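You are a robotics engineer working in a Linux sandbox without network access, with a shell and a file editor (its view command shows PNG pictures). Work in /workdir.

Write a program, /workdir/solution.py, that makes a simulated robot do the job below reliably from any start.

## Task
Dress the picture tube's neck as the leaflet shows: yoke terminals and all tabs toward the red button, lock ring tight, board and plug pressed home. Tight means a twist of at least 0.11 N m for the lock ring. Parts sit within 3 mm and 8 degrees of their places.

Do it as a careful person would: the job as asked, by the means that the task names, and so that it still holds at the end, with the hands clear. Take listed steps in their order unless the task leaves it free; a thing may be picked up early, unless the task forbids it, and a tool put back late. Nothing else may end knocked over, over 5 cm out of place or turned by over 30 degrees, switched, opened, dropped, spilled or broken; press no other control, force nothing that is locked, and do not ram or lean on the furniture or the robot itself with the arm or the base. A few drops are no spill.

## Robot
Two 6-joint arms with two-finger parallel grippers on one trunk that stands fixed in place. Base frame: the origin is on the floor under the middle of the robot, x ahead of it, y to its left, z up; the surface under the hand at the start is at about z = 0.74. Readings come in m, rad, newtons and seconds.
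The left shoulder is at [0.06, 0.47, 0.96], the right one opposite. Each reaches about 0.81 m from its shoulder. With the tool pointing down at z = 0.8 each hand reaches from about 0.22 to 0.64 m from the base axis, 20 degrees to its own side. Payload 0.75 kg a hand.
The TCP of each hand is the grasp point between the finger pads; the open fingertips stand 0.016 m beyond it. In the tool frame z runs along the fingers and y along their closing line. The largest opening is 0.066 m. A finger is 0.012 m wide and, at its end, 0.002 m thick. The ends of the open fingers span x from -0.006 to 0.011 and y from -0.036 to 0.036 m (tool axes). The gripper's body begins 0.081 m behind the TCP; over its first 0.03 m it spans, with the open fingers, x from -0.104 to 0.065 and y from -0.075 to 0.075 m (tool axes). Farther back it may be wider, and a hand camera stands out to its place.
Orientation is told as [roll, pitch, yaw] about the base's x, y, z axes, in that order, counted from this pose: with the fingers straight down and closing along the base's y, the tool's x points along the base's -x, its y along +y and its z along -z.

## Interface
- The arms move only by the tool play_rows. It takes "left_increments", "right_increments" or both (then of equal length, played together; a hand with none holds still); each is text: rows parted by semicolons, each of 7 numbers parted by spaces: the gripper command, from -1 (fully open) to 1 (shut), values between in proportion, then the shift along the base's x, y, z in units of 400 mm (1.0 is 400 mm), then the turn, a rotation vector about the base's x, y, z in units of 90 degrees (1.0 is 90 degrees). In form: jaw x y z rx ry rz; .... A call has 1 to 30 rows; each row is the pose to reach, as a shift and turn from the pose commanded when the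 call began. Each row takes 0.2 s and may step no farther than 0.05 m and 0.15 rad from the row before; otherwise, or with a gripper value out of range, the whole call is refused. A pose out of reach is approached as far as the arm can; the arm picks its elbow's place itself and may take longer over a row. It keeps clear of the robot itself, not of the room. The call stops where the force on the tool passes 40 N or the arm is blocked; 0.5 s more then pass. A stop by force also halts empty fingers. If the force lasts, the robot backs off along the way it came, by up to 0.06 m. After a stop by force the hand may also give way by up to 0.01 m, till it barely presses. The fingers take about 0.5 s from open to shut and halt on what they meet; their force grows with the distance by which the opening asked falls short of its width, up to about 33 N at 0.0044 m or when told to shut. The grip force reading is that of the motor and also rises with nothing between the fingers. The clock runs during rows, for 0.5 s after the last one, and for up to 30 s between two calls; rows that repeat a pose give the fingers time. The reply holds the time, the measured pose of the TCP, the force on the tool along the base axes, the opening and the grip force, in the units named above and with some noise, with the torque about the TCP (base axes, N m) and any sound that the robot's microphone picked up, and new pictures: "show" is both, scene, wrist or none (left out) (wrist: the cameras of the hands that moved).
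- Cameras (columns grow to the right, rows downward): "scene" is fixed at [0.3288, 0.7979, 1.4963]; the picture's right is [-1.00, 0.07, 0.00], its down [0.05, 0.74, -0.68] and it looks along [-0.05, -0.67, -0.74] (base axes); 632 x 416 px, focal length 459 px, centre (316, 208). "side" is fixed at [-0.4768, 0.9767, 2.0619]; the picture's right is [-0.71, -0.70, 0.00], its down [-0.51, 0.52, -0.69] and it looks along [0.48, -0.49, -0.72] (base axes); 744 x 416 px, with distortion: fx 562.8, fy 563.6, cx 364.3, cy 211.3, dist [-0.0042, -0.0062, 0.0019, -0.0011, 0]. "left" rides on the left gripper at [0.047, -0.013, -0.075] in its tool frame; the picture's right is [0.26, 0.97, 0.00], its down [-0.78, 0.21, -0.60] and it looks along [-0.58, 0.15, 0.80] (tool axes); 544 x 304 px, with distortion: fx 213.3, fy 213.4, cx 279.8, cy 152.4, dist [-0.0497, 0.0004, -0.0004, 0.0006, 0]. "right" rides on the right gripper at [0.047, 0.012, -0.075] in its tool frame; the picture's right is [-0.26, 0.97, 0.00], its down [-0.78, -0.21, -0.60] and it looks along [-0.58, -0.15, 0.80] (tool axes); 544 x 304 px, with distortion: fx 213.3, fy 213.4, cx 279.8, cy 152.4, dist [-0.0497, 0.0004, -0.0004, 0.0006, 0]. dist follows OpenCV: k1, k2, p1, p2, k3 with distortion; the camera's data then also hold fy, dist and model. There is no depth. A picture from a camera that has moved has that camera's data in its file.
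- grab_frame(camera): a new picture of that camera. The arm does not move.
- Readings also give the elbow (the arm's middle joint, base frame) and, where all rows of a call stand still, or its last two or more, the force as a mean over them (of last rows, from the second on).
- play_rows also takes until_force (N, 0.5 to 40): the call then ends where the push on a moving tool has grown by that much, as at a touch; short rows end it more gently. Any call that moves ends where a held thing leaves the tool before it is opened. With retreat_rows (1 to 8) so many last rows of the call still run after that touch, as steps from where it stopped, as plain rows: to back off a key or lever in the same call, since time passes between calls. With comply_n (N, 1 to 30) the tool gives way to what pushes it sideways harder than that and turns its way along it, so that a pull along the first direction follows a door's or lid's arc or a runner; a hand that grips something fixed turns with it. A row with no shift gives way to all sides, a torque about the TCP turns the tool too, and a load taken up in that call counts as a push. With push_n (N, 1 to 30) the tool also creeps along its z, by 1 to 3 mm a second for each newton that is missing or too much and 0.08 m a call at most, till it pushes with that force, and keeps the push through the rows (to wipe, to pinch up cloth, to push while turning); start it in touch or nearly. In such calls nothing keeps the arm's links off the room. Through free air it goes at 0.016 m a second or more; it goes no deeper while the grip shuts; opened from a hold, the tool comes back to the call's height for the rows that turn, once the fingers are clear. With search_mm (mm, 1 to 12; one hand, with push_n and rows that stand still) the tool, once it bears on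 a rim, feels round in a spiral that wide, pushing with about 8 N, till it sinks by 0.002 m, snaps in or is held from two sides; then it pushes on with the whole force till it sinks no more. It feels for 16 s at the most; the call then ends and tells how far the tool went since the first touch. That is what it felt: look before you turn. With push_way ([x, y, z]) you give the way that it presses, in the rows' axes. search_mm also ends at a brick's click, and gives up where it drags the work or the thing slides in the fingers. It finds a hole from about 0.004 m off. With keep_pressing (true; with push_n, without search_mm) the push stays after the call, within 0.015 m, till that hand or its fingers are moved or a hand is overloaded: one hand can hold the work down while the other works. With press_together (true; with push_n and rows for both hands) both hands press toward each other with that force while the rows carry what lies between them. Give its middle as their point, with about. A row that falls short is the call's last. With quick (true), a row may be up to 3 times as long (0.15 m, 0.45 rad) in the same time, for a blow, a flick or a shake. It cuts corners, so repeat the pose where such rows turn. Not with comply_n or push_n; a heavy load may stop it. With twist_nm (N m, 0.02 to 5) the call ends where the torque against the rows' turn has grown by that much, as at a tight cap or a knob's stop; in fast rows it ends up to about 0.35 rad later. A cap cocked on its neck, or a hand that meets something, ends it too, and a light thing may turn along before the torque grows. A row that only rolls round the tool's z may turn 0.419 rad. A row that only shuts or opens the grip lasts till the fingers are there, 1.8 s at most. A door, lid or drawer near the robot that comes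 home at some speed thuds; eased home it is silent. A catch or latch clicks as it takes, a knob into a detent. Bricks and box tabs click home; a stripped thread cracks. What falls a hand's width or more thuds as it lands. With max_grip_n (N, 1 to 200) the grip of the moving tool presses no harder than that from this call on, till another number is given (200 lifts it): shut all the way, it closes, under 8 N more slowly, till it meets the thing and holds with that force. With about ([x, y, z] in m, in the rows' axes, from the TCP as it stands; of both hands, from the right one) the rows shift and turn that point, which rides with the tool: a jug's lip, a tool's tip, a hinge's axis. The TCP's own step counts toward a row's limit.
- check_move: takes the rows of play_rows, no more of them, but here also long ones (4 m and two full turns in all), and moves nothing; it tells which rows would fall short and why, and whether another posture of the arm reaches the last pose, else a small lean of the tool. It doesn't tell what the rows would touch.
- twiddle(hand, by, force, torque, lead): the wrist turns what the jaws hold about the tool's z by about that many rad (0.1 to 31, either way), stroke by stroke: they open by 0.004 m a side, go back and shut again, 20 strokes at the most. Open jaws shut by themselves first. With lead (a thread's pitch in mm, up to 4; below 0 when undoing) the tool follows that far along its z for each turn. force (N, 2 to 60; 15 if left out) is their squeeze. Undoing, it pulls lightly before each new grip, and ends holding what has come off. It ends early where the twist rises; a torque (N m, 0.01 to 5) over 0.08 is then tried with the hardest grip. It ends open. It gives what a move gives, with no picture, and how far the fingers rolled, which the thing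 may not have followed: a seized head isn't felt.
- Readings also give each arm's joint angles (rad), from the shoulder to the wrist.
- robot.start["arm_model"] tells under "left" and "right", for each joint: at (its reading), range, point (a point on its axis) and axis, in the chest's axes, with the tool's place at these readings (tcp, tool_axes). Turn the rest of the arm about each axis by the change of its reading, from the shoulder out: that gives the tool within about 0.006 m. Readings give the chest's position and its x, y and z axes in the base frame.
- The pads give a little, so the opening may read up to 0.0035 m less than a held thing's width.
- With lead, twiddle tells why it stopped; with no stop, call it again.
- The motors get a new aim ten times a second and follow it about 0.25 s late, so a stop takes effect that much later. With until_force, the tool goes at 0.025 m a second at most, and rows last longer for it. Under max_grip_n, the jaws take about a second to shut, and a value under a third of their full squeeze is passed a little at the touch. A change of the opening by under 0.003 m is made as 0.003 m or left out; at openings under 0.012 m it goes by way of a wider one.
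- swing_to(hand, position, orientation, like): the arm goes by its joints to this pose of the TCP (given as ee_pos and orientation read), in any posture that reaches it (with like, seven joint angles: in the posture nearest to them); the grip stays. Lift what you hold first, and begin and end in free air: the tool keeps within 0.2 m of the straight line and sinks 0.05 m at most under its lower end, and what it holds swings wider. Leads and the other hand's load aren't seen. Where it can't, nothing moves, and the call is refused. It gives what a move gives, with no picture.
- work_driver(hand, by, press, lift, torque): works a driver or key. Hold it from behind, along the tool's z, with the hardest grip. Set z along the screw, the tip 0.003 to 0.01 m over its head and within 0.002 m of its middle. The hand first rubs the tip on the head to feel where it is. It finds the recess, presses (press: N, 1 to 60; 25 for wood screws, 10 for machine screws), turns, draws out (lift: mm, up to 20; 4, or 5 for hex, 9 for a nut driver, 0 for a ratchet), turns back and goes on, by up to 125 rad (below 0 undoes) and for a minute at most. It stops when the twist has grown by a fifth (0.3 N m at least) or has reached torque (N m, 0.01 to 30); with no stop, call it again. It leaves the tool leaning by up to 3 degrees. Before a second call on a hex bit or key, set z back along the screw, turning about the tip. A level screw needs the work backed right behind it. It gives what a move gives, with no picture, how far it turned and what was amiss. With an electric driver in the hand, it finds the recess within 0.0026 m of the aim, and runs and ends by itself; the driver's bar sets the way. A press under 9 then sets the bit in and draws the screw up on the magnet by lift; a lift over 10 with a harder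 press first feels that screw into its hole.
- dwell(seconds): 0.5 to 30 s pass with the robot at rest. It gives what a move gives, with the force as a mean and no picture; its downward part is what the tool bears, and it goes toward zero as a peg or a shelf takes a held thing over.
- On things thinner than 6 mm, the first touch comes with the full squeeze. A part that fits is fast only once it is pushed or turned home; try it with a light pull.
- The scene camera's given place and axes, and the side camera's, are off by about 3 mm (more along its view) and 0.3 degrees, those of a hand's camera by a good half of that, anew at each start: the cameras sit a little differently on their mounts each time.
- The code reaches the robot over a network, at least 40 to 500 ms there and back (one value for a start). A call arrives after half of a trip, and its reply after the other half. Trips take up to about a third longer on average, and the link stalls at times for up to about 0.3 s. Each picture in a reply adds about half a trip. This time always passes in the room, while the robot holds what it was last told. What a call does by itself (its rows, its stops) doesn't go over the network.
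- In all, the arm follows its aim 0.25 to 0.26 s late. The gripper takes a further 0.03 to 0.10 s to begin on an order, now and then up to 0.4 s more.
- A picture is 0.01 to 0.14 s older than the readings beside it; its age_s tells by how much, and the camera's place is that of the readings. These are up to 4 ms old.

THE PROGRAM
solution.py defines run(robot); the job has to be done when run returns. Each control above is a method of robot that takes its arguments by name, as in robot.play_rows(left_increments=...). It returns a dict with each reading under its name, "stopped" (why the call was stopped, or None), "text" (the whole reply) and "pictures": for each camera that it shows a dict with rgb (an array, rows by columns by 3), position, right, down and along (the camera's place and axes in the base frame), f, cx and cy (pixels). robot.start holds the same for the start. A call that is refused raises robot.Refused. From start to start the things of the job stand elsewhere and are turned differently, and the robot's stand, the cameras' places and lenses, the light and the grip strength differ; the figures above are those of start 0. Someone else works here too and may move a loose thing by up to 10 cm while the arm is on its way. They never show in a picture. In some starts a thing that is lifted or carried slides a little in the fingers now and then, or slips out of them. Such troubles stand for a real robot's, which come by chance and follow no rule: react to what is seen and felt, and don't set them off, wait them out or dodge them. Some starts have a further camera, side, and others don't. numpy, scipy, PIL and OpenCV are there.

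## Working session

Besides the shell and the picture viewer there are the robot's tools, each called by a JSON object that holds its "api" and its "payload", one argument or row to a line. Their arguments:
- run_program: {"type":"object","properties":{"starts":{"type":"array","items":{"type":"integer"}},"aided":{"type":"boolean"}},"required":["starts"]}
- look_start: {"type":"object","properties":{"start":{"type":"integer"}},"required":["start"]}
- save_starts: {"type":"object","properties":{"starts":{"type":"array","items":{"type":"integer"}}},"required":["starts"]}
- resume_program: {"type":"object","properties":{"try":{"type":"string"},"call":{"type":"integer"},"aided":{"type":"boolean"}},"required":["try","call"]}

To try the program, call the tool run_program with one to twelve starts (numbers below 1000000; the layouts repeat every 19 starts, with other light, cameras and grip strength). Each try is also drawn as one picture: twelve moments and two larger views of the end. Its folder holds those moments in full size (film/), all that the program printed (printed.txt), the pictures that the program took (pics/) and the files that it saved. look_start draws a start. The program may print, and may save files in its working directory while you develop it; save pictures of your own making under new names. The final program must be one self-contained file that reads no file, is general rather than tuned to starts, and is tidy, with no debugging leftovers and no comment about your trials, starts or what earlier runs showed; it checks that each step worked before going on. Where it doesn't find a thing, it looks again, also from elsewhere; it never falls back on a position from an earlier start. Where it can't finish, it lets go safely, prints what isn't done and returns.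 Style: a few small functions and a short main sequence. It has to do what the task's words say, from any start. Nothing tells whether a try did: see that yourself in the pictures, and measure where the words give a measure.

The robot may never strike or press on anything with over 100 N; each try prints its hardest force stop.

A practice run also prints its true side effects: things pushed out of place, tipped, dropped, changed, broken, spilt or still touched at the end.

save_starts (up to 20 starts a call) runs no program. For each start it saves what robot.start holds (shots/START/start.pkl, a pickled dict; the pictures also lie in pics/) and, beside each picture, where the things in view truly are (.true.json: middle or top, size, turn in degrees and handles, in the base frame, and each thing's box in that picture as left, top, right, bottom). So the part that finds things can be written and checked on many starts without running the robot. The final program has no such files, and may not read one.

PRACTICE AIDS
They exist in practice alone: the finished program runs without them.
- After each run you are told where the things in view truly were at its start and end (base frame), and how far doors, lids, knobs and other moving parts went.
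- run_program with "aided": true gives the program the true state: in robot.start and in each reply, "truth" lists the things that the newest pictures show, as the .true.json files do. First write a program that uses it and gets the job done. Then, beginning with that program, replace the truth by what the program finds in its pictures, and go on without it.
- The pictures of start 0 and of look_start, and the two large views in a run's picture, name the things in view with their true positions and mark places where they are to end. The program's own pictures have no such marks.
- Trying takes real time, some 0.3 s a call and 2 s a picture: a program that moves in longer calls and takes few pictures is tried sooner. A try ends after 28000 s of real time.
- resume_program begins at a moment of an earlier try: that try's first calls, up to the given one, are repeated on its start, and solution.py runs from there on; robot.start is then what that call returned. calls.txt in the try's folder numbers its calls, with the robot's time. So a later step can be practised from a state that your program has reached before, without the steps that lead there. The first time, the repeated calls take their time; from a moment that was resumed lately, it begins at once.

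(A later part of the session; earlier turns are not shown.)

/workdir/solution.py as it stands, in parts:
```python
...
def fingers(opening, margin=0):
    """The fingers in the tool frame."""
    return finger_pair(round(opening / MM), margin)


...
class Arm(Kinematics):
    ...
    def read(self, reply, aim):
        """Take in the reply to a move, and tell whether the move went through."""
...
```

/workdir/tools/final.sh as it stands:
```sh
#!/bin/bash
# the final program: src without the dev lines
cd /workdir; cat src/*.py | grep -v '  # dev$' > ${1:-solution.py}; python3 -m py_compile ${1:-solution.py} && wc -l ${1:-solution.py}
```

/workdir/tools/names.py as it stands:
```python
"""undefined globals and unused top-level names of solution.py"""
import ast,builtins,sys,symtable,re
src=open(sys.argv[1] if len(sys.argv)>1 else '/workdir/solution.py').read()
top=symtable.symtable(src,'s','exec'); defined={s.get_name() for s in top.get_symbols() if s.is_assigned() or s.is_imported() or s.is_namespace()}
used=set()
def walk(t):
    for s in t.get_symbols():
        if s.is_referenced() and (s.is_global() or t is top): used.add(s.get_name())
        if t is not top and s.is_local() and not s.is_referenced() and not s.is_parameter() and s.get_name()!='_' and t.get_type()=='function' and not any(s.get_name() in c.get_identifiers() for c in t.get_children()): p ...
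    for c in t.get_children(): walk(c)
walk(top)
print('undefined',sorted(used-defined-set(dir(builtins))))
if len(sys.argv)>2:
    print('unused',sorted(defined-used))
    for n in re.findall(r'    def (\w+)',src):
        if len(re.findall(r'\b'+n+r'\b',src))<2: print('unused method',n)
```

```bash
cd /workdir; python3 - <<'E'
p='src/10_geom.py'
s=open(p).read()
if not s.startswith('"""'):
    s='''"""Dress a picture tube's neck: cushion, yoke, magnet rings and spacers, lock ring, board and plug.

The parts are found by fitting their known shapes to the pictures. The same fits tell how far the arms' readings
are off, and how a part sits in the fingers. Each step is checked by sight or feel, and done again if it failed.
"""
'''+s
    open(p,'w').write(s)
E
tools/final.sh; python3 tools/names.py 2>&1 | tail; grep -nE 'print|time\.|truth|VERBOSE|open\(|dev\b|log\(' solution.py | head -30; awk 'length>130' solution.py | wc -l; python3 -m pyflakes solution.py 2>&1 | head -3; cat src/70_finish.py
```

```text
2214 solution.py
unused local search view
unused local grasps cost
unused local grasps ring
unused local grasps corner
unused local grasps tips_only
unused local free_places parts
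unused local free_places yaws
unused local way_stations onward
unused local way_stations tries
undefined ['self']
596:    red, green, blue = np.moveaxis(np.log(rgb + 6), -1, 0)
727:    contrast = length(np.log(rgb[:, middle - 3] + 6) - np.log(rgb[:, middle + 3] + 6))
2192:            print(f"Setback: {trouble}.")
2202:            print(f"While standing clear: {trouble}.")
2211:        print("The neck is dressed.")
2213:        print(f"Stopped: {trouble}. Not done: {', '.join(ORDER[fitted:])}.")
4
python3.13: No module named pyflakes


# ---------------------------------------------------------------- screwing down and pressing home

PRESS = 15  # newtons on the lock ring; without them the yoke turns along before the ring is tight
TWIST = 0.15  # N m
LOST_MOTION = 2 * DEG
LOCK_RING_WIDTH, WIDE = 40.2 * MM, 54 * MM


def come_down(bench, tools, costs, height, opening):
    """Bring a hand down the neck's axis, in the best of some poses round a point at this height. Tells which, and where."""
    def poses(arm, level):
        return raised(arm, bench.tube.pose @ frame((height - bench.tube.pose[2, 3]) * Z) @ tools, level - height)

    levels = (bench.top + 20 * MM, bench.top + 8 * MM, height)
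    effort, q = map(np.array, zip(*(through(arm, *(poses(arm, level) for level in levels)) for arm in bench.arms)))
    best, _ = cheapest(effort + costs + [[length(arm.shoulder - bench.tube.middle)] for arm in bench.arms],
                       lambda i: tightness(bench, bench.arms[i[0]], q[i], None, None, 3 * MM, 14 * MM))
    if best is None:
        raise Trouble("no hand gets over the neck")
    arm = bench.arms[best[0]]
    arm.open_to(opening)
    travel(bench, arm, q[best][0])
    for level in levels[1:]:
        shift = bench.stack_shift(glance(bench, arm))
        arm.settle(goal := shifted(poses(arm, level)[best[1]], shift))
    return arm, goal


def stroke(arm, place, angle, newtons, **options):
    """Grip the lock ring and turn it clockwise, pressing on it. Tells the twist read at the end, or None after a stop."""
    def here(rise):
        return arm.tool_at(np.append(arm.near(shifted(place, rise * Z))[:5], arm.q[5]))

    arm.roll(-arm.side * angle / 2)
    arm.settle(here(0))
    arm.open_to(0)
    if abs(arm.width - LOCK_RING_WIDTH) > 2 * MM:
        arm.open_to(WIDE)
        raise Trouble("the fingers did not close on the lock ring")
    path = np.linspace(arm.q, arm.q + arm.side * angle * np.eye(6)[5], 3 + int(abs(angle) / 0.13))
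    arm.play([arm.pressing(path[0], newtons)] * 3)
    done = arm.play([arm.pressing(q, newtons) for q in (*path, path[-1])], **options)
    print("   stroke %.0f" % (angle / DEG), done, "rolled %.0f" % (arm.side * (arm.q[5] - path[0, 5]) / DEG), arm.reply[arm.name + "_force"], arm.reply[arm.name + "_ft_torque"], arm.width, "tip %.1f" % (spot(arm.pose @ frame(FINGERTIP))[2] * 1e3), truth_of(arm, ["yoke", "lock"]))  # dev
    twist = arm.reply[arm.name + "_ft_torque"][2] if done else None
    arm.ease()
    arm.open_to(WIDE)
    arm.settle(here(6 * MM), 2.5 * MM)
    return twist


def screw_down(arm, place):
    """Turn the lock ring till the twist rises. A last tug has to read clearly more than the friction of turning it."""
    running = []
    for _ in range(14):
        if (twist := stroke(arm, place, 2.9, PRESS, twist_nm=TWIST)) is not None:
            running.append(twist)
        elif any((stroke(arm, place, 7 * DEG, PRESS) or 0) > np.median(running[:5] or TWIST) + TWIST for _ in range(3)):
            return
    raise Trouble("the lock ring does not get tight")


def tab_error(bench):
    """How far the terminals and tabs stand clockwise from the red button: the middle of their range."""
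    angles = [wrap(heading(bench.tube.pose) - heading(mark.pose)) for mark in bench.stack if mark.name in ("yoke", *MAGNETS)]
    beside = wrap(np.array(angles) - angles[0])
    return angles[0] + (beside.min() + beside.max()) / 2


def turn_marks(marks, angle):
    for mark in marks:
        mark.reset(mark.pose @ upright(0 * Z, angle))


def follow_tab(bench, arm, place):
    """From over the lock ring, find the uppermost tab by its colour. If it has gone far, so has all under it."""
    top, angles = bench.stack[-2], np.arange(-180, 180) * DEG
    for side in (0, 2.1, -2.1):
        arm.roll(wrap(arm.joints_for(place @ upright(0 * Z, side + tab_error(bench)))[5]))
        view = arm.look()
        points = apply(inverse(view.pose) @ top.pose, turn(Z, angles) @ (np.array([29, 0, 3]) * MM))
        rgb, seen = view.sample(view.project(points)[None])
        scores = ndimage.uniform_filter1d((likeness(rgb, "yellow") * seen)[0], 21, mode="wrap")
        print("   tabs", side, round(scores.max(), 2), angles[scores.argmax()] / DEG)  # dev
        if scores.max() > 0.6:
            angle = angles[scores.argmax()]
            return turn_marks(bench.stack[2:-1], angle * (abs(angle) > 12 * DEG))
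    raise Trouble("the tabs are not to be seen")


def follow_yoke(bench):
    """Measure the heading of the yoke's terminals from the side. The rings are clamped to it and have turned as it has."""
    yoke = bench.stack[2]
    before = heading(yoke.pose)
    yoke.reset(yoke.pose)
    for side in (-0.5, 0.5, -1, 1):
        if len(yoke.sightings) < 2:
            inspect(bench, spot(bench.tube.pose) + 0.13 * Z, 0.15, before + side, 30 * DEG)
    if not yoke.sightings:
        raise Trouble("the yoke's terminals are not to be seen")
    turn_marks(bench.stack[3:-1], heading(yoke.pose) - before)


def tighten(bench, mark):
    """Screw the lock ring tight. Where the yoke and the rings have gone along, turn them back by it, with no press."""
    seat = bench.stack[-2].expected[2, 3] + bench.stack[-2].shape.height
    plumb = frame(0 * Z, hand_axes(np.pi)) @ frame(-FINGERTIP * Z)
    for attempt in range(6):
        arm, place = come_down(bench, plumb[None], 0, seat + 7 * MM, WIDE)
        if mark.home:
            back = np.clip(-tab_error(bench), -2.8, 2.8)
            stroke(arm, place, back + np.sign(back) * LOST_MOTION, 0)
            turn_marks(bench.stack[2:-1], -back)
        else:
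            screw_down(arm, place)
            mark.reset(frame([*mark.pose[:2, 3], seat], mark.pose[:3, :3]))
            mark.home = True
        follow_tab(bench, arm, place)
        arm.go(raised(arm, arm.pose, bench.top - seat + 3 * MM), 6 * MM)
        follow_yoke(bench)
        print("   tight", (mark.pose[2, 3] - seat) * 1e3, tab_error(bench) / DEG, np.array([heading(inverse(m.pose) @ bench.tube.pose) / DEG for m in bench.stack[2:]]), [len(m.sightings) for m in bench.stack], truth_of(bench, ["yoke"]))  # dev
        mark.home = mark.pose[2, 3] < seat + 3 * MM
        if mark.home and abs(tab_error(bench)) < (2 + attempt / 2) * DEG:
            return
    raise Trouble("the lock ring is not down, or the tabs do not come to the red button")


def press_home(bench, mark):
    """Press the board or the plug down with shut fingertips till it snaps in."""
    if mark.home:
        return
    yaws, leans = (grid.ravel() for grid in np.meshgrid(YAWS, LEANS[abs(LEANS) < 25 * DEG]))
    corners = FINGERTIP + 5 * MM * np.outer(np.sign(leans.round(6)), X)
    costs = (leans / (24 * DEG)) ** 2 + np.sin(yaws) ** 2 * (abs(leans) > DEG) + 0.1 * np.cos(yaws)
    arm, _ = come_down(bench, frame(0 * Z, hand_axes(yaws, leans)) @ frame(-corners), costs, bench.top + 1.5 * MM, 0)
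    arm.snapped = False
    press(arm, 44)
    mark.home = arm.snapped
    mark.reset(seat_for(bench, mark.name) @ upright(0 * Z, heading(mark.pose) - heading(bench.tube.pose)))
    withdraw(bench, arm)
    for side in () if mark.home else (-0.7, 0.7, 1.6):
        inspect(bench, mark.middle, 0.14, heading(bench.tube.pose) + side, 25 * DEG)
    if not mark.home and not (mark.sightings and mark.pose[2, 3] < mark.expected[2, 3] + 0.8 * MM):
        mark.reset(shifted(mark.expected, STANDS_PROUD[mark.name] * Z))
        confirm(bench, mark)
        raise Trouble(f"the {mark.name} does not go home")


# ---------------------------------------------------------------- the job

FINISH = {"lock ring": tighten, "board": press_home, "plug": press_home}


def recover(bench):
    """Get the hands into free air. A part that has slipped out over the neck may have dropped to its seat."""
    for arm in bench.arms:
        if arm.dropped:
            let_go(arm)
        for height in (0.05, 0.08, 0.1) if bench.stack else ():
            if arm.pose[2, 3] < MAT + height or clearance(bench, arm, arm.q, arm.width) < 12 * MM:
                withdraw(bench, arm)
        if arm.dropped:
            (name, place), arm.dropped = arm.dropped, None
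            arm.open_to(OPEN)
            bench.last_seen[name] = np.append(place[:2, 3], MAT)
            if bench.on_neck(place):
                seat = shifted(seat_for(bench, name), STANDS_PROUD.get(name, 0) * Z)
                confirm(bench, bench.add(bench.stack, name, seat, SEATED))


def lay_down_all(bench):
    for arm in bench.arms:
        if arm.held:
            lay_aside(bench, arm)


def place_part(bench, name):
    """Get a part of this kind to its seat, from wherever it is now."""
    try:
        thread_on(bench, next((arm for arm in bench.arms if arm.held), None) or fetch(bench, name))
    except BadGrip:
        lay_down_all(bench)
        raise


def fit_part(bench, index):
    """Fit the part with this place in the order. After a setback, take stock and try again."""
    name = ORDER[index]
    for bench.setbacks in range(10):
        try:
            recover(bench)
            if len(bench.stack) < index + 2:
                place_part(bench, name)
            if name in FINISH:
                FINISH[name](bench, bench.stack[-1])
            return
        except Trouble as trouble:
            print(f"Setback: {trouble}.")
    raise Trouble(f"the {name} could not be fitted")


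def stand_clear(bench):
    """Lay down what the hands still hold, and take them away."""
    for step in (recover, lay_down_all, park):
        try:
            step(bench)
        except Trouble as trouble:
            print(f"While standing clear: {trouble}.")


def run(robot):
    bench, fitted = Bench(robot), 0
    try:
        survey(bench)
        for fitted in range(len(ORDER)):
            fit_part(bench, fitted)
        print("The neck is dressed.")
    except (Trouble, Lost) as trouble:
        print(f"Stopped: {trouble}. Not done: {', '.join(ORDER[fitted:])}.")
    stand_clear(bench)
```

{"api": "run_program", "payload": {
  "starts": [281,282,283,284,285,286,287,288,289,290,291,292]
}}

```text
start 281: the program ran to its end; ended at 1870 s after 875 calls; force stops 0; side effects: none; picture: runs/070_start281/film.png
truly, at the start (base frame, m): rubber cushion middle [0.335, 0.26, 0.759], turned -90.0 degrees; deflection yoke middle [0.495, 0.428, 0.791], turned 145.0 degrees; magnet ring middle [0.415, -0.21, 0.758], turned -90.0 degrees; magnet ring middle [0.34, 0.34, 0.758], turned 90.0 degrees; spacer ring middle [0.42, 0.415, 0.757], turned -90.0 degrees; magnet ring middle [0.33, -0.135, 0.758], turned -90.0 degrees; magnet ring middle [0.33, 0.415, 0.758], turned -90.0 degrees; spacer ring middle [0.335, -0.06, 0.757], turned -90.0 degrees; magnet ring middle [0.34, -0.21, 0.758], turned 90.0 degrees; magnet ring middle [0.415, -0.135, 0.758], turned -90.0 degrees; lock ring middle [0.42, -0.06, 0.754], turned -90.0 degrees; neck board middle [0.505, -0.08, 0.76], turned -90.0 degrees; spark gap plug middle [0.498, -0.247, 0.754], turned -120.0 degrees; picture tube middle [0.425, 0.1, 0.841], turned -90.0 degrees; tube job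 board middle [0.49, 0.1, 0.752], turned -90.0 degrees; tube leaflet middle [0.651, 0.1, 0.881], turned -90.0 degrees
truly, at the end (base frame, m): rubber cushion middle [0.426, 0.1, 0.821], turned 81.0 degrees; deflection yoke middle [0.423, 0.1, 0.867], turned -91.0 degrees; magnet ring middle [0.42, 0.101, 0.868], turned -91.0 degrees; magnet ring middle [0.42, 0.101, 0.864], turned -91.0 degrees; spacer ring middle [0.425, 0.101, 0.871], turned 89.0 degrees; magnet ring middle [0.419, 0.101, 0.879], turned -91.0 degrees; magnet ring middle [0.42, 0.101, 0.875], turned -91.0 degrees; spacer ring middle [0.425, 0.1, 0.882], turned 105.0 degrees; magnet ring middle [0.42, 0.1, 0.886], turned -89.0 degrees; magnet ring middle [0.419, 0.101, 0.89], turned -92.0 degrees; lock ring middle [0.425, 0.1, 0.898], turned -176.0 degrees; neck board middle [0.425, 0.1, 0.935], turned -89.0 degrees; spark gap plug middle [0.425, 0.1, 0.951], turned 91.0 degrees; pocket torch middle [0.335, -0.585, 0.787], turned -86.0 degrees; valve carton middle [0.265, -0.585, 0.778], turned -86.0 degrees
Setback: the yoke has slipped out of the fingers.
Setback: the left arm does not get to its place.
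The neck is dressed.

start 282: the program ran to its end; ended at 1544 s after 841 calls; force stops 0; side effects: none; picture: runs/070_start282/film.png
truly, at the start (base frame, m): rubber cushion middle [0.285, 0.16, 0.759], turned -90.0 degrees; deflection yoke middle [0.442, 0.261, 0.791], turned -11.0 degrees; magnet ring middle [0.365, -0.31, 0.758], turned -90.0 degrees; magnet ring middle [0.29, 0.24, 0.758], turned 90.0 degrees; spacer ring middle [0.37, 0.315, 0.757], turned -90.0 degrees; magnet ring middle [0.28, -0.235, 0.758], turned -90.0 degrees; magnet ring middle [0.28, 0.315, 0.758], turned -90.0 degrees; spacer ring middle [0.285, -0.16, 0.757], turned -90.0 degrees; magnet ring middle [0.29, -0.31, 0.758], turned 90.0 degrees; magnet ring middle [0.365, -0.235, 0.758], turned -90.0 degrees; lock ring middle [0.37, -0.16, 0.754], turned -90.0 degrees; neck board middle [0.459, -0.202, 0.76], turned 159.0 degrees; spark gap plug middle [0.34, -0.38, 0.746], turned -165.0 degrees; picture tube middle [0.375, 0.0, 0.841], turned -90.0 degrees; tube job board middle [0.44, 0.0, 0.752], turned -90.0 degrees; tube leaflet middle [0.601, 0.0, 0.881], turned -90.0 degrees
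truly, at the end (base frame, m): rubber cushion middle [0.376, -0.001, 0.821], turned 76.0 degrees; deflection yoke middle [0.372, -0.001, 0.867], turned -89.0 degrees; magnet ring middle [0.37, -0.001, 0.864], turned -89.0 degrees; magnet ring middle [0.369, 0.0, 0.868], turned -90.0 degrees; spacer ring middle [0.375, 0.0, 0.882], turned 29.0 degrees; magnet ring middle [0.37, 0.0, 0.875], turned -91.0 degrees; magnet ring middle [0.37, 0.0, 0.879], turned -91.0 degrees; spacer ring middle [0.375, 0.0, 0.871], turned 90.0 degrees; magnet ring middle [0.37, 0.0, 0.89], turned -91.0 degrees; magnet ring middle [0.37, 0.0, 0.886], turned -91.0 degrees; lock ring middle [0.375, -0.001, 0.898], turned -60.0 degrees; neck board middle [0.375, 0.0, 0.935], turned -90.0 degrees; spark gap plug middle [0.375, 0.0, 0.951], turned 90.0 degrees; pocket torch middle [0.285, -0.685, 0.787], turned -86.0 degrees; valve carton middle [0.215, -0.685, 0.778], turned -86.0 degrees
Setback: the cushion has slipped out of the fingers.
The neck is dressed.

start 283: the program ran to its end; ended at 2099 s after 1030 calls; force stops 0; side effects: none; picture: runs/070_start283/film.png
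truly, at the start (base frame, m): rubber cushion middle [0.335, 0.31, 0.759], turned -90.0 degrees; deflection yoke middle [0.441, 0.365, 0.791], turned -92.0 degrees; magnet ring middle [0.415, -0.16, 0.758], turned -90.0 degrees; magnet ring middle [0.34, 0.39, 0.758], turned 90.0 degrees; spacer ring middle [0.42, 0.465, 0.757], turned -90.0 degrees; magnet ring middle [0.33, -0.085, 0.758], turned -90.0 degrees; magnet ring middle [0.33, 0.465, 0.758], turned -90.0 degrees; spacer ring middle [0.335, -0.01, 0.757], turned -90.0 degrees; magnet ring middle [0.34, -0.16, 0.758], turned 90.0 degrees; magnet ring middle [0.415, -0.085, 0.758], turned -90.0 degrees; lock ring middle [0.433, -0.019, 0.754], turned -109.0 degrees; neck board middle [0.505, -0.03, 0.76], turned -90.0 degrees; spark gap plug middle [0.471, -0.181, 0.754], turned 49.0 degrees; picture tube middle [0.425, 0.15, 0.841], turned -90.0 degrees; tube job board middle [0.49, 0.15, 0.752], turned -90.0 degrees; tube leaflet middle [0.651, 0.15, 0.881], turned -90.0 degrees
truly, at the end (base frame, m): rubber cushion middle [0.425, 0.149, 0.821], turned 165.0 degrees; deflection yoke middle [0.422, 0.15, 0.867], turned -89.0 degrees; magnet ring middle [0.418, 0.15, 0.868], turned -89.0 degrees; magnet ring middle [0.418, 0.15, 0.864], turned -89.0 degrees; spacer ring middle [0.424, 0.15, 0.871], turned 91.0 degrees; magnet ring middle [0.42, 0.15, 0.879], turned -90.0 degrees; magnet ring middle [0.418, 0.15, 0.875], turned -89.0 degrees; spacer ring middle [0.425, 0.149, 0.882], turned 105.0 degrees; magnet ring middle [0.42, 0.149, 0.89], turned -91.0 degrees; magnet ring middle [0.42, 0.149, 0.886], turned -91.0 degrees; lock ring middle [0.424, 0.15, 0.898], turned 108.0 degrees; neck board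 middle [0.425, 0.15, 0.935], turned -90.0 degrees; spark gap plug middle [0.425, 0.15, 0.951], turned 90.0 degrees; pocket torch middle [0.335, -0.535, 0.787], turned -86.0 degrees; valve carton middle [0.265, -0.535, 0.778], turned -86.0 degrees; screen cloth middle [0.543, -0.636, 0.76], its own corners [[0.427, -0.591, 0.741], [0.474, -0.71, 0.741], [0.608, -0.653, 0.741], [0.554, -0.535, 0.741]], 20% lying open
Setback: the cushion has slipped out of the fingers.
The neck is dressed.

start 284: the program ran to its end; ended at 2138 s after 1028 calls; force stops 0; side effects: none; picture: runs/070_start284/film.png
truly, at the start (base frame, m): rubber cushion middle [0.285, 0.16, 0.759], turned -90.0 degrees; deflection yoke middle [0.402, 0.201, 0.791], turned 54.0 degrees; magnet ring middle [0.365, -0.31, 0.758], turned -90.0 degrees; magnet ring middle [0.29, 0.24, 0.758], turned 90.0 degrees; spacer ring middle [0.37, 0.315, 0.757], turned -90.0 degrees; magnet ring middle [0.28, -0.235, 0.758], turned -90.0 degrees; magnet ring middle [0.28, 0.315, 0.758], turned -90.0 degrees; spacer ring middle [0.285, -0.16, 0.757], turned -90.0 degrees; magnet ring middle [0.29, -0.31, 0.758], turned 90.0 degrees; magnet ring middle [0.365, -0.235, 0.758], turned -90.0 degrees; lock ring middle [0.393, -0.163, 0.754], turned 165.0 degrees; neck board middle [0.455, -0.18, 0.76], turned -90.0 degrees; spark gap plug middle [0.268, -0.285, 0.758], turned -156.0 degrees; picture tube middle [0.375, 0.0, 0.841], turned -90.0 degrees; tube job board middle [0.44, 0.0, 0.752], turned -90.0 degrees; tube leaflet middle [0.601, 0.0, 0.881], turned -90.0 degrees
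truly, at the end (base frame, m): rubber cushion middle [0.377, -0.001, 0.821], turned 88.0 degrees; deflection yoke middle [0.374, 0.0, 0.867], turned -89.0 degrees; magnet ring middle [0.371, 0.0, 0.864], turned -89.0 degrees; magnet ring middle [0.371, 0.0, 0.868], turned -87.0 degrees; spacer ring middle [0.376, 0.0, 0.882], turned 180.0 degrees; magnet ring middle [0.371, 0.001, 0.879], turned -91.0 degrees; magnet ring middle [0.371, 0.001, 0.875], turned -90.0 degrees; spacer ring middle [0.377, 0.0, 0.871], turned 88.0 degrees; magnet ring middle [0.371, 0.0, 0.89], turned -91.0 degrees; magnet ring middle [0.371, 0.0, 0.886], turned -91.0 degrees; lock ring middle [0.376, 0.0, 0.898], turned 179.0 degrees; neck board middle [0.376, 0.0, 0.935], turned -90.0 degrees; spark gap plug middle [0.376, 0.0, 0.952], turned 90.0 degrees; pocket torch middle [0.285, -0.685, 0.787], turned -86.0 degrees; valve carton middle [0.215, -0.685, 0.778], turned -86.0 degrees
Setback: the cushion has slipped out of the fingers.
Setback: the plug does not go on.
The neck is dressed.

start 285: the program ran to its end; ended at 1803 s after 855 calls; force stops 0; side effects: none; picture: runs/070_start285/film.png
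truly, at the start (base frame, m): rubber cushion middle [0.335, 0.31, 0.759], turned -90.0 degrees; deflection yoke middle [0.467, 0.372, 0.791], turned -158.0 degrees; magnet ring middle [0.415, -0.16, 0.758], turned -90.0 degrees; magnet ring middle [0.34, 0.39, 0.758], turned 90.0 degrees; spacer ring middle [0.42, 0.465, 0.757], turned -90.0 degrees; magnet ring middle [0.33, -0.085, 0.758], turned -90.0 degrees; magnet ring middle [0.33, 0.465, 0.758], turned -90.0 degrees; spacer ring middle [0.335, -0.01, 0.757], turned -90.0 degrees; magnet ring middle [0.34, -0.16, 0.758], turned 90.0 degrees; magnet ring middle [0.415, -0.085, 0.758], turned -90.0 degrees; lock ring middle [0.436, 0.011, 0.754], turned -136.0 degrees; neck board middle [0.505, -0.03, 0.76], turned -90.0 degrees; spark gap plug middle [0.378, -0.146, 0.754], turned 138.0 degrees; picture tube middle [0.425, 0.15, 0.841], turned -90.0 degrees; tube job board middle [0.49, 0.15, 0.752], turned -90.0 degrees; tube leaflet middle [0.651, 0.15, 0.881], turned -90.0 degrees
truly, at the end (base frame, m): rubber cushion middle [0.426, 0.151, 0.821], turned 135.0 degrees; deflection yoke middle [0.423, 0.15, 0.867], turned -88.0 degrees; magnet ring middle [0.42, 0.149, 0.868], turned -87.0 degrees; magnet ring middle [0.42, 0.15, 0.864], turned -88.0 degrees; spacer ring middle [0.426, 0.151, 0.871], turned 93.0 degrees; magnet ring middle [0.421, 0.15, 0.879], turned -87.0 degrees; magnet ring middle [0.421, 0.15, 0.875], turned -87.0 degrees; spacer ring middle [0.426, 0.15, 0.882], turned 110.0 degrees; magnet ring middle [0.42, 0.15, 0.89], turned -88.0 degrees; magnet ring middle [0.42, 0.15, 0.886], turned -87.0 degrees; lock ring middle [0.425, 0.151, 0.898], turned 37.0 degrees; neck board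 middle [0.425, 0.15, 0.935], turned -89.0 degrees; spark gap plug middle [0.425, 0.15, 0.951], turned 91.0 degrees; pocket torch middle [0.335, -0.535, 0.787], turned -86.0 degrees; valve carton middle [0.265, -0.535, 0.778], turned -86.0 degrees; screen cloth middle [0.543, -0.636, 0.76], its own corners [[0.427, -0.591, 0.741], [0.474, -0.71, 0.741], [0.608, -0.653, 0.741], [0.555, -0.535, 0.741]], 20% lying open
Setback: the right arm does not get to its place.
The neck is dressed.

start 286: the program ran to its end; ended at 1588 s after 814 calls; force stops 0; side effects: none; picture: runs/070_start286/film.png
truly, at the start (base frame, m): rubber cushion middle [0.335, 0.26, 0.759], turned -90.0 degrees; deflection yoke middle [0.478, 0.297, 0.791], turned -19.0 degrees; magnet ring middle [0.415, -0.21, 0.758], turned -90.0 degrees; magnet ring middle [0.34, 0.34, 0.758], turned 90.0 degrees; spacer ring middle [0.42, 0.415, 0.757], turned -90.0 degrees; magnet ring middle [0.33, -0.135, 0.758], turned -90.0 degrees; magnet ring middle [0.33, 0.415, 0.758], turned -90.0 degrees; spacer ring middle [0.335, -0.06, 0.757], turned -90.0 degrees; magnet ring middle [0.34, -0.21, 0.758], turned 90.0 degrees; magnet ring middle [0.415, -0.135, 0.758], turned -90.0 degrees; lock ring middle [0.42, -0.06, 0.754], turned -90.0 degrees; neck board middle [0.492, -0.087, 0.76], turned -45.0 degrees; spark gap plug middle [0.456, -0.162, 0.754], turned 141.0 degrees; picture tube middle [0.425, 0.1, 0.841], turned -90.0 degrees; tube job board middle [0.49, 0.1, 0.752], turned -90.0 degrees; tube leaflet middle [0.651, 0.1, 0.881], turned -90.0 degrees
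truly, at the end (base frame, m): rubber cushion middle [0.424, 0.1, 0.821], turned -153.0 degrees; deflection yoke middle [0.422, 0.101, 0.867], turned -89.0 degrees; magnet ring middle [0.419, 0.1, 0.868], turned -88.0 degrees; magnet ring middle [0.42, 0.101, 0.864], turned -89.0 degrees; spacer ring middle [0.424, 0.101, 0.871], turned 108.0 degrees; magnet ring middle [0.418, 0.102, 0.879], turned -89.0 degrees; magnet ring middle [0.418, 0.102, 0.875], turned -89.0 degrees; spacer ring middle [0.423, 0.102, 0.882], turned -179.0 degrees; magnet ring middle [0.418, 0.102, 0.886], turned -90.0 degrees; magnet ring middle [0.418, 0.102, 0.89], turned -90.0 degrees; lock ring middle [0.424, 0.101, 0.898], turned 168.0 degrees; neck board middle [0.425, 0.101, 0.935], turned -90.0 degrees; spark gap plug middle [0.425, 0.102, 0.952], turned 90.0 degrees; pocket torch middle [0.335, -0.585, 0.787], turned -86.0 degrees; valve carton middle [0.265, -0.585, 0.778], turned -86.0 degrees
The neck is dressed.

start 287: the program ran to its end; ended at 1670 s after 837 calls; force stops 0; side effects: none; picture: runs/070_start287/film.png
truly, at the start (base frame, m): rubber cushion middle [0.285, 0.26, 0.759], turned -90.0 degrees; deflection yoke middle [0.466, 0.405, 0.791], turned -177.0 degrees; magnet ring middle [0.365, -0.21, 0.758], turned -90.0 degrees; magnet ring middle [0.29, 0.34, 0.758], turned 90.0 degrees; spacer ring middle [0.37, 0.415, 0.757], turned -90.0 degrees; magnet ring middle [0.28, -0.135, 0.758], turned -90.0 degrees; magnet ring middle [0.28, 0.415, 0.758], turned -90.0 degrees; spacer ring middle [0.285, -0.06, 0.757], turned -90.0 degrees; magnet ring middle [0.29, -0.21, 0.758], turned 90.0 degrees; magnet ring middle [0.365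, -0.135, 0.758], turned -90.0 degrees; lock ring middle [0.419, -0.043, 0.754], turned -99.0 degrees; neck board middle [0.431, -0.109, 0.76], turned -86.0 degrees; spark gap plug middle [0.293, -0.273, 0.746], turned 99.0 degrees; picture tube middle [0.375, 0.1, 0.841], turned -90.0 degrees; tube job board middle [0.44, 0.1, 0.752], turned -90.0 degrees; tube leaflet middle [0.601, 0.1, 0.881], turned -90.0 degrees
truly, at the end (base frame, m): rubber cushion middle [0.374, 0.1, 0.821], turned 90.0 degrees; deflection yoke middle [0.372, 0.1, 0.867], turned -88.0 degrees; magnet ring middle [0.369, 0.099, 0.868], turned -88.0 degrees; magnet ring middle [0.369, 0.099, 0.864], turned -88.0 degrees; spacer ring middle [0.375, 0.1, 0.882], turned 91.0 degrees; magnet ring middle [0.369, 0.1, 0.879], turned -88.0 degrees; magnet ring middle [0.37, 0.099, 0.875], turned -88.0 degrees; spacer ring middle [0.374, 0.099, 0.871], turned 92.0 degrees; magnet ring middle [0.369, 0.1, 0.89], turned -89.0 degrees; magnet ring middle [0.369, 0.1, 0.886], turned -89.0 degrees; lock ring middle [0.374, 0.1, 0.898], turned 69.0 degrees; neck board middle [0.375, 0.1, 0.935], turned -90.0 degrees; spark gap plug middle [0.375, 0.1, 0.952], turned 90.0 degrees; pocket torch middle [0.285, -0.585, 0.787], turned -86.0 degrees; valve carton middle [0.215, -0.585, 0.778], turned -86.0 degrees; screen cloth middle [0.493, -0.686, 0.76], its own corners [[0.377, -0.641, 0.741], [0.424, -0.76, 0.741], [0.558, -0.703, 0.741], [0.504, -0.585, 0.741]], 20% lying open
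Setback: the fingers did not close on the plug.
The neck is dressed.

start 288: the program ran to its end; ended at 1373 s after 779 calls; force stops 0; side effects: none; picture: runs/070_start288/film.png
truly, at the start (base frame, m): rubber cushion middle [0.285, 0.16, 0.759], turned -90.0 degrees; deflection yoke middle [0.41, 0.233, 0.791], turned -5.0 degrees; magnet ring middle [0.365, -0.31, 0.758], turned -90.0 degrees; magnet ring middle [0.29, 0.24, 0.758], turned 90.0 degrees; spacer ring middle [0.37, 0.315, 0.757], turned -90.0 degrees; magnet ring middle [0.28, -0.235, 0.758], turned -90.0 degrees; magnet ring middle [0.28, 0.315, 0.758], turned -90.0 degrees; spacer ring middle [0.285, -0.16, 0.757], turned -90.0 degrees; magnet ring middle [0.29, -0.31, 0.758], turned 90.0 degrees; magnet ring middle [0.365, -0.235, 0.758], turned -90.0 degrees; lock ring middle [0.253, -0.091, 0.754], turned -146.0 degrees; neck board middle [0.428, -0.135, 0.76], turned -94.0 degrees; spark gap plug middle [0.356, -0.357, 0.754], turned 158.0 degrees; picture tube middle [0.375, 0.0, 0.841], turned -90.0 degrees; tube job board middle [0.44, 0.0, 0.752], turned -90.0 degrees; tube leaflet middle [0.601, 0.0, 0.881], turned -90.0 degrees
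truly, at the end (base frame, m): rubber cushion middle [0.375, -0.001, 0.821], turned 105.0 degrees; deflection yoke middle [0.372, -0.001, 0.867], turned -90.0 degrees; magnet ring middle [0.369, -0.001, 0.864], turned -90.0 degrees; magnet ring middle [0.37, 0.0, 0.868], turned -90.0 degrees; spacer ring middle [0.375, -0.001, 0.882], turned -134.0 degrees; magnet ring middle [0.369, -0.001, 0.875], turned -93.0 degrees; magnet ring middle [0.37, -0.001, 0.879], turned -91.0 degrees; spacer ring middle [0.375, -0.001, 0.871], turned 90.0 degrees; magnet ring middle [0.37, -0.001, 0.886], turned -91.0 degrees; magnet ring middle [0.37, -0.001, 0.89], turned -91.0 degrees; lock ring middle [0.375, -0.001, 0.898], turned 2.0 degrees; neck board middle [0.375, 0.0, 0.935], turned -91.0 degrees; spark gap plug middle [0.375, 0.0, 0.952], turned 89.0 degrees; pocket torch middle [0.285, -0.685, 0.787], turned -86.0 degrees; valve carton middle [0.215, -0.685, 0.778], turned -86.0 degrees
The neck is dressed.

start 289: the program ran to its end; ended at 1670 s after 706 calls; force stops 0; side effects: none; picture: runs/070_start289/film.png
truly, at the start (base frame, m): rubber cushion middle [0.285, 0.36, 0.759], turned -90.0 degrees; deflection yoke middle [0.426, 0.416, 0.791], turned 31.0 degrees; magnet ring middle [0.365, -0.11, 0.758], turned -90.0 degrees; magnet ring middle [0.29, 0.44, 0.758], turned 90.0 degrees; spacer ring middle [0.37, 0.515, 0.757], turned -90.0 degrees; magnet ring middle [0.28, -0.035, 0.758], turned -90.0 degrees; magnet ring middle [0.28, 0.515, 0.758], turned -90.0 degrees; spacer ring middle [0.285, 0.04, 0.757], turned -90.0 degrees; magnet ring middle [0.29, -0.11, 0.758], turned 90.0 degrees; magnet ring middle [0.365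, -0.035, 0.758], turned -90.0 degrees; lock ring middle [0.37, 0.04, 0.754], turned -90.0 degrees; neck board middle [0.437, 0.005, 0.76], turned 132.0 degrees; spark gap plug middle [0.38, -0.143, 0.754], turned -82.0 degrees; picture tube middle [0.375, 0.2, 0.841], turned -90.0 degrees; tube job board middle [0.44, 0.2, 0.752], turned -90.0 degrees; tube leaflet middle [0.601, 0.2, 0.881], turned -90.0 degrees
truly, at the end (base frame, m): rubber cushion middle [0.374, 0.2, 0.821], turned 118.0 degrees; deflection yoke middle [0.372, 0.2, 0.867], turned -90.0 degrees; magnet ring middle [0.369, 0.2, 0.868], turned -90.0 degrees; magnet ring middle [0.369, 0.2, 0.864], turned -90.0 degrees; spacer ring middle [0.375, 0.2, 0.882], turned -68.0 degrees; magnet ring middle [0.369, 0.2, 0.875], turned -92.0 degrees; magnet ring middle [0.37, 0.2, 0.879], turned -90.0 degrees; spacer ring middle [0.375, 0.2, 0.871], turned 92.0 degrees; magnet ring middle [0.37, 0.2, 0.89], turned -92.0 degrees; magnet ring middle [0.37, 0.2, 0.886], turned -92.0 degrees; lock ring middle [0.375, 0.2, 0.898], turned 75.0 degrees; neck board middle [0.375, 0.2, 0.935], turned -90.0 degrees; spark gap plug middle [0.375, 0.2, 0.951], turned 90.0 degrees; pocket torch middle [0.285, -0.485, 0.787], turned -86.0 degrees; valve carton middle [0.215, -0.485, 0.778], turned -86.0 degrees; screen cloth middle [0.493, -0.586, 0.76], its own corners [[0.377, -0.541, 0.741], [0.424, -0.66, 0.741], [0.558, -0.603, 0.741], [0.505, -0.485, 0.741]], 20% lying open
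The neck is dressed.

start 290: the program ran to its end; ended at 1666 s after 798 calls; force stops 0; side effects: none; picture: runs/070_start290/film.png
truly, at the start (base frame, m): rubber cushion middle [0.285, 0.16, 0.759], turned -90.0 degrees; deflection yoke middle [0.377, 0.228, 0.791], turned -142.0 degrees; magnet ring middle [0.365, -0.31, 0.758], turned -90.0 degrees; magnet ring middle [0.29, 0.24, 0.758], turned 90.0 degrees; spacer ring middle [0.37, 0.315, 0.757], turned -90.0 degrees; magnet ring middle [0.28, -0.235, 0.758], turned -90.0 degrees; magnet ring middle [0.28, 0.315, 0.758], turned -90.0 degrees; spacer ring middle [0.285, -0.16, 0.757], turned -90.0 degrees; magnet ring middle [0.29, -0.31, 0.758], turned 90.0 degrees; magnet ring middle [0.365, -0.235, 0.758], turned -90.0 degrees; lock ring middle [0.257, -0.042, 0.754], turned -116.0 degrees; neck board middle [0.434, -0.176, 0.76], turned 104.0 degrees; spark gap plug middle [0.341, -0.388, 0.746], turned -11.0 degrees; picture tube middle [0.375, 0.0, 0.841], turned -90.0 degrees; tube job board middle [0.44, 0.0, 0.752], turned -90.0 degrees; tube leaflet middle [0.601, 0.0, 0.881], turned -90.0 degrees
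truly, at the end (base frame, m): rubber cushion middle [0.375, -0.002, 0.821], turned -17.0 degrees; deflection yoke middle [0.372, 0.0, 0.867], turned -90.0 degrees; magnet ring middle [0.369, 0.0, 0.864], turned -90.0 degrees; magnet ring middle [0.369, 0.0, 0.868], turned -90.0 degrees; spacer ring middle [0.375, 0.0, 0.882], turned 138.0 degrees; magnet ring middle [0.37, 0.0, 0.875], turned -90.0 degrees; magnet ring middle [0.37, 0.0, 0.879], turned -90.0 degrees; spacer ring middle [0.374, 0.0, 0.871], turned 90.0 degrees; magnet ring middle [0.369, 0.0, 0.886], turned -88.0 degrees; magnet ring middle [0.369, 0.0, 0.89], turned -89.0 degrees; lock ring middle [0.374, 0.0, 0.898], turned 79.0 degrees; neck board middle [0.375, 0.0, 0.935], turned -90.0 degrees; spark gap plug middle [0.375, 0.0, 0.952], turned -90.0 degrees; pocket torch middle [0.285, -0.685, 0.787], turned -86.0 degrees; valve carton middle [0.215, -0.685, 0.778], turned -86.0 degrees
Setback: the yellow ring is not seen to sit right.
Setback: no way is found to bring the yellow ring to the neck.
The neck is dressed.

start 291: the program ran to its end; ended at 1590 s after 834 calls; force stops 0; side effects: none; picture: runs/070_start291/film.png
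truly, at the start (base frame, m): rubber cushion middle [0.285, 0.16, 0.759], turned -90.0 degrees; deflection yoke middle [0.446, 0.374, 0.789], turned 120.0 degrees; magnet ring middle [0.365, -0.31, 0.758], turned -90.0 degrees; magnet ring middle [0.29, 0.24, 0.758], turned 90.0 degrees; spacer ring middle [0.37, 0.315, 0.757], turned -90.0 degrees; magnet ring middle [0.28, -0.235, 0.758], turned -90.0 degrees; magnet ring middle [0.28, 0.315, 0.758], turned -90.0 degrees; spacer ring middle [0.285, -0.16, 0.757], turned -90.0 degrees; magnet ring middle [0.29, -0.31, 0.758], turned 90.0 degrees; magnet ring middle [0.365, -0.235, 0.758], turned -90.0 degrees; lock ring middle [0.253, -0.019, 0.754], turned -53.0 degrees; neck board middle [0.458, -0.21, 0.76], turned 41.0 degrees; spark gap plug middle [0.423, -0.344, 0.754], turned -179.0 degrees; picture tube middle [0.375, 0.0, 0.841], turned -90.0 degrees; tube job board middle [0.44, 0.0, 0.752], turned -90.0 degrees; tube leaflet middle [0.601, 0.0, 0.881], turned -90.0 degrees
truly, at the end (base frame, m): rubber cushion middle [0.375, 0.0, 0.821], turned 89.0 degrees; deflection yoke middle [0.372, -0.001, 0.867], turned -88.0 degrees; magnet ring middle [0.369, -0.001, 0.868], turned -88.0 degrees; magnet ring middle [0.369, -0.001, 0.864], turned -88.0 degrees; spacer ring middle [0.374, -0.001, 0.871], turned -178.0 degrees; magnet ring middle [0.369, -0.001, 0.875], turned -88.0 degrees; magnet ring middle [0.369, -0.001, 0.879], turned -88.0 degrees; spacer ring middle [0.375, 0.0, 0.882], turned 91.0 degrees; magnet ring middle [0.369, 0.0, 0.89], turned -90.0 degrees; magnet ring middle [0.369, 0.0, 0.886], turned -90.0 degrees; lock ring middle [0.374, -0.001, 0.898], turned 44.0 degrees; neck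 board middle [0.375, 0.0, 0.935], turned -90.0 degrees; spark gap plug middle [0.375, 0.0, 0.952], turned 90.0 degrees; pocket torch middle [0.285, -0.685, 0.787], turned -86.0 degrees; valve carton middle [0.215, -0.685, 0.778], turned -86.0 degrees
The neck is dressed.

start 292: the program ran to its end; ended at 1542 s after 830 calls; force stops 0; side effects: none; picture: runs/070_start292/film.png
truly, at the start (base frame, m): rubber cushion middle [0.285, 0.31, 0.759], turned -90.0 degrees; deflection yoke middle [0.446, 0.496, 0.791], turned 65.0 degrees; magnet ring middle [0.365, -0.16, 0.758], turned -90.0 degrees; magnet ring middle [0.29, 0.39, 0.758], turned 90.0 degrees; spacer ring middle [0.37, 0.465, 0.757], turned -90.0 degrees; magnet ring middle [0.28, -0.085, 0.758], turned -90.0 degrees; magnet ring middle [0.28, 0.465, 0.758], turned -90.0 degrees; spacer ring middle [0.285, -0.01, 0.757], turned -90.0 degrees; magnet ring middle [0.29, -0.16, 0.758], turned 90.0 degrees; magnet ring middle [0.365, -0.085, 0.758], turned -90.0 degrees; lock ring middle [0.347, -0.008, 0.754], turned -111.0 degrees; neck board middle [0.427, 0.007, 0.76], turned -47.0 degrees; spark gap plug middle [0.51, -0.155, 0.754], turned 178.0 degrees; picture tube middle [0.375, 0.15, 0.841], turned -90.0 degrees; tube job board middle [0.44, 0.15, 0.752], turned -90.0 degrees; tube leaflet middle [0.601, 0.15, 0.881], turned -90.0 degrees
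truly, at the end (base frame, m): rubber cushion middle [0.374, 0.15, 0.821], turned 133.0 degrees; deflection yoke middle [0.372, 0.15, 0.867], turned -90.0 degrees; magnet ring middle [0.368, 0.15, 0.868], turned -90.0 degrees; magnet ring middle [0.369, 0.15, 0.864], turned -90.0 degrees; spacer ring middle [0.373, 0.15, 0.871], turned 90.0 degrees; magnet ring middle [0.368, 0.15, 0.879], turned -90.0 degrees; magnet ring middle [0.368, 0.15, 0.875], turned -90.0 degrees; spacer ring middle [0.374, 0.151, 0.882], turned 90.0 degrees; magnet ring middle [0.369, 0.151, 0.89], turned -91.0 degrees; magnet ring middle [0.369, 0.151, 0.886], turned -91.0 degrees; lock ring middle [0.374, 0.15, 0.898], turned 57.0 degrees; neck board middle [0.375, 0.15, 0.935], turned -90.0 degrees; spark gap plug middle [0.375, 0.15, 0.951], turned 90.0 degrees; pocket torch middle [0.285, -0.535, 0.787], turned -86.0 degrees; valve carton middle [0.215, -0.535, 0.778], turned -86.0 degrees; screen cloth middle [0.493, -0.636, 0.76], its own corners [[0.377, -0.591, 0.741], [0.424, -0.71, 0.741], [0.558, -0.653, 0.741], [0.505, -0.535, 0.741]], 20% lying open
The neck is dressed.
```

View /workdir/runs/070_start281/film.png

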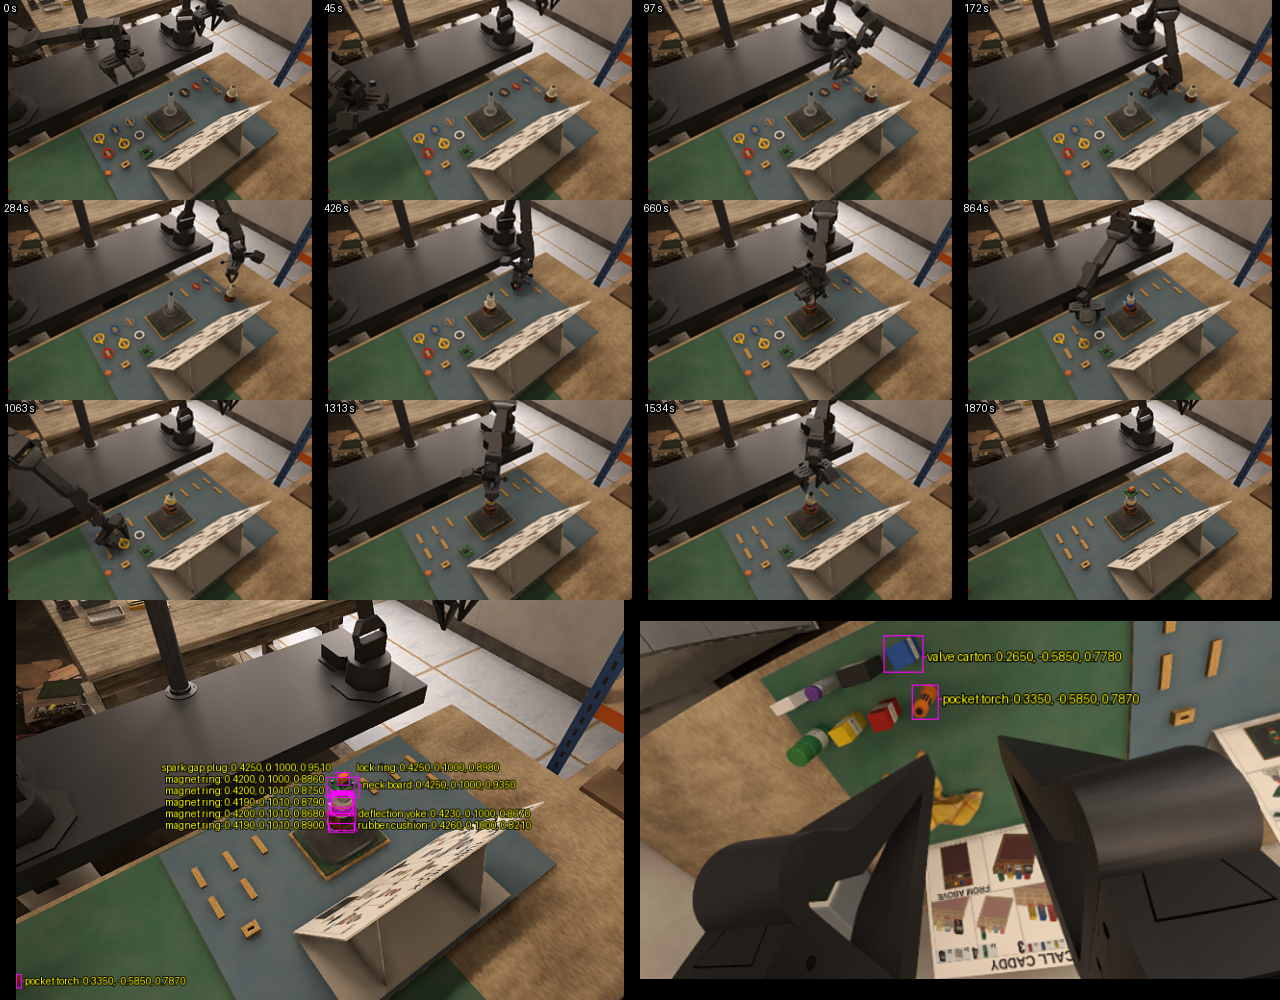

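```bash
cd /workdir; cp solution.py old/final_070.py; ls runs/070_start281; ls runs/070_start281/film; tail -3 runs/070_start281/calls.txt | cut -c1-300
```

```text
calls.txt
film
film.png
pics
printed.txt
solution.py
00_0s.png
01_45s.png
02_97s.png
03_172s.png
04_284s.png
05_426s.png
06_660s.png
07_864s.png
08_1063s.png
09_1313s.png
10_1534s.png
11_1870s.png
870 1865.8 s swing_to
871 1867.7 s swing_to
872 1869.6 s swing_to
```

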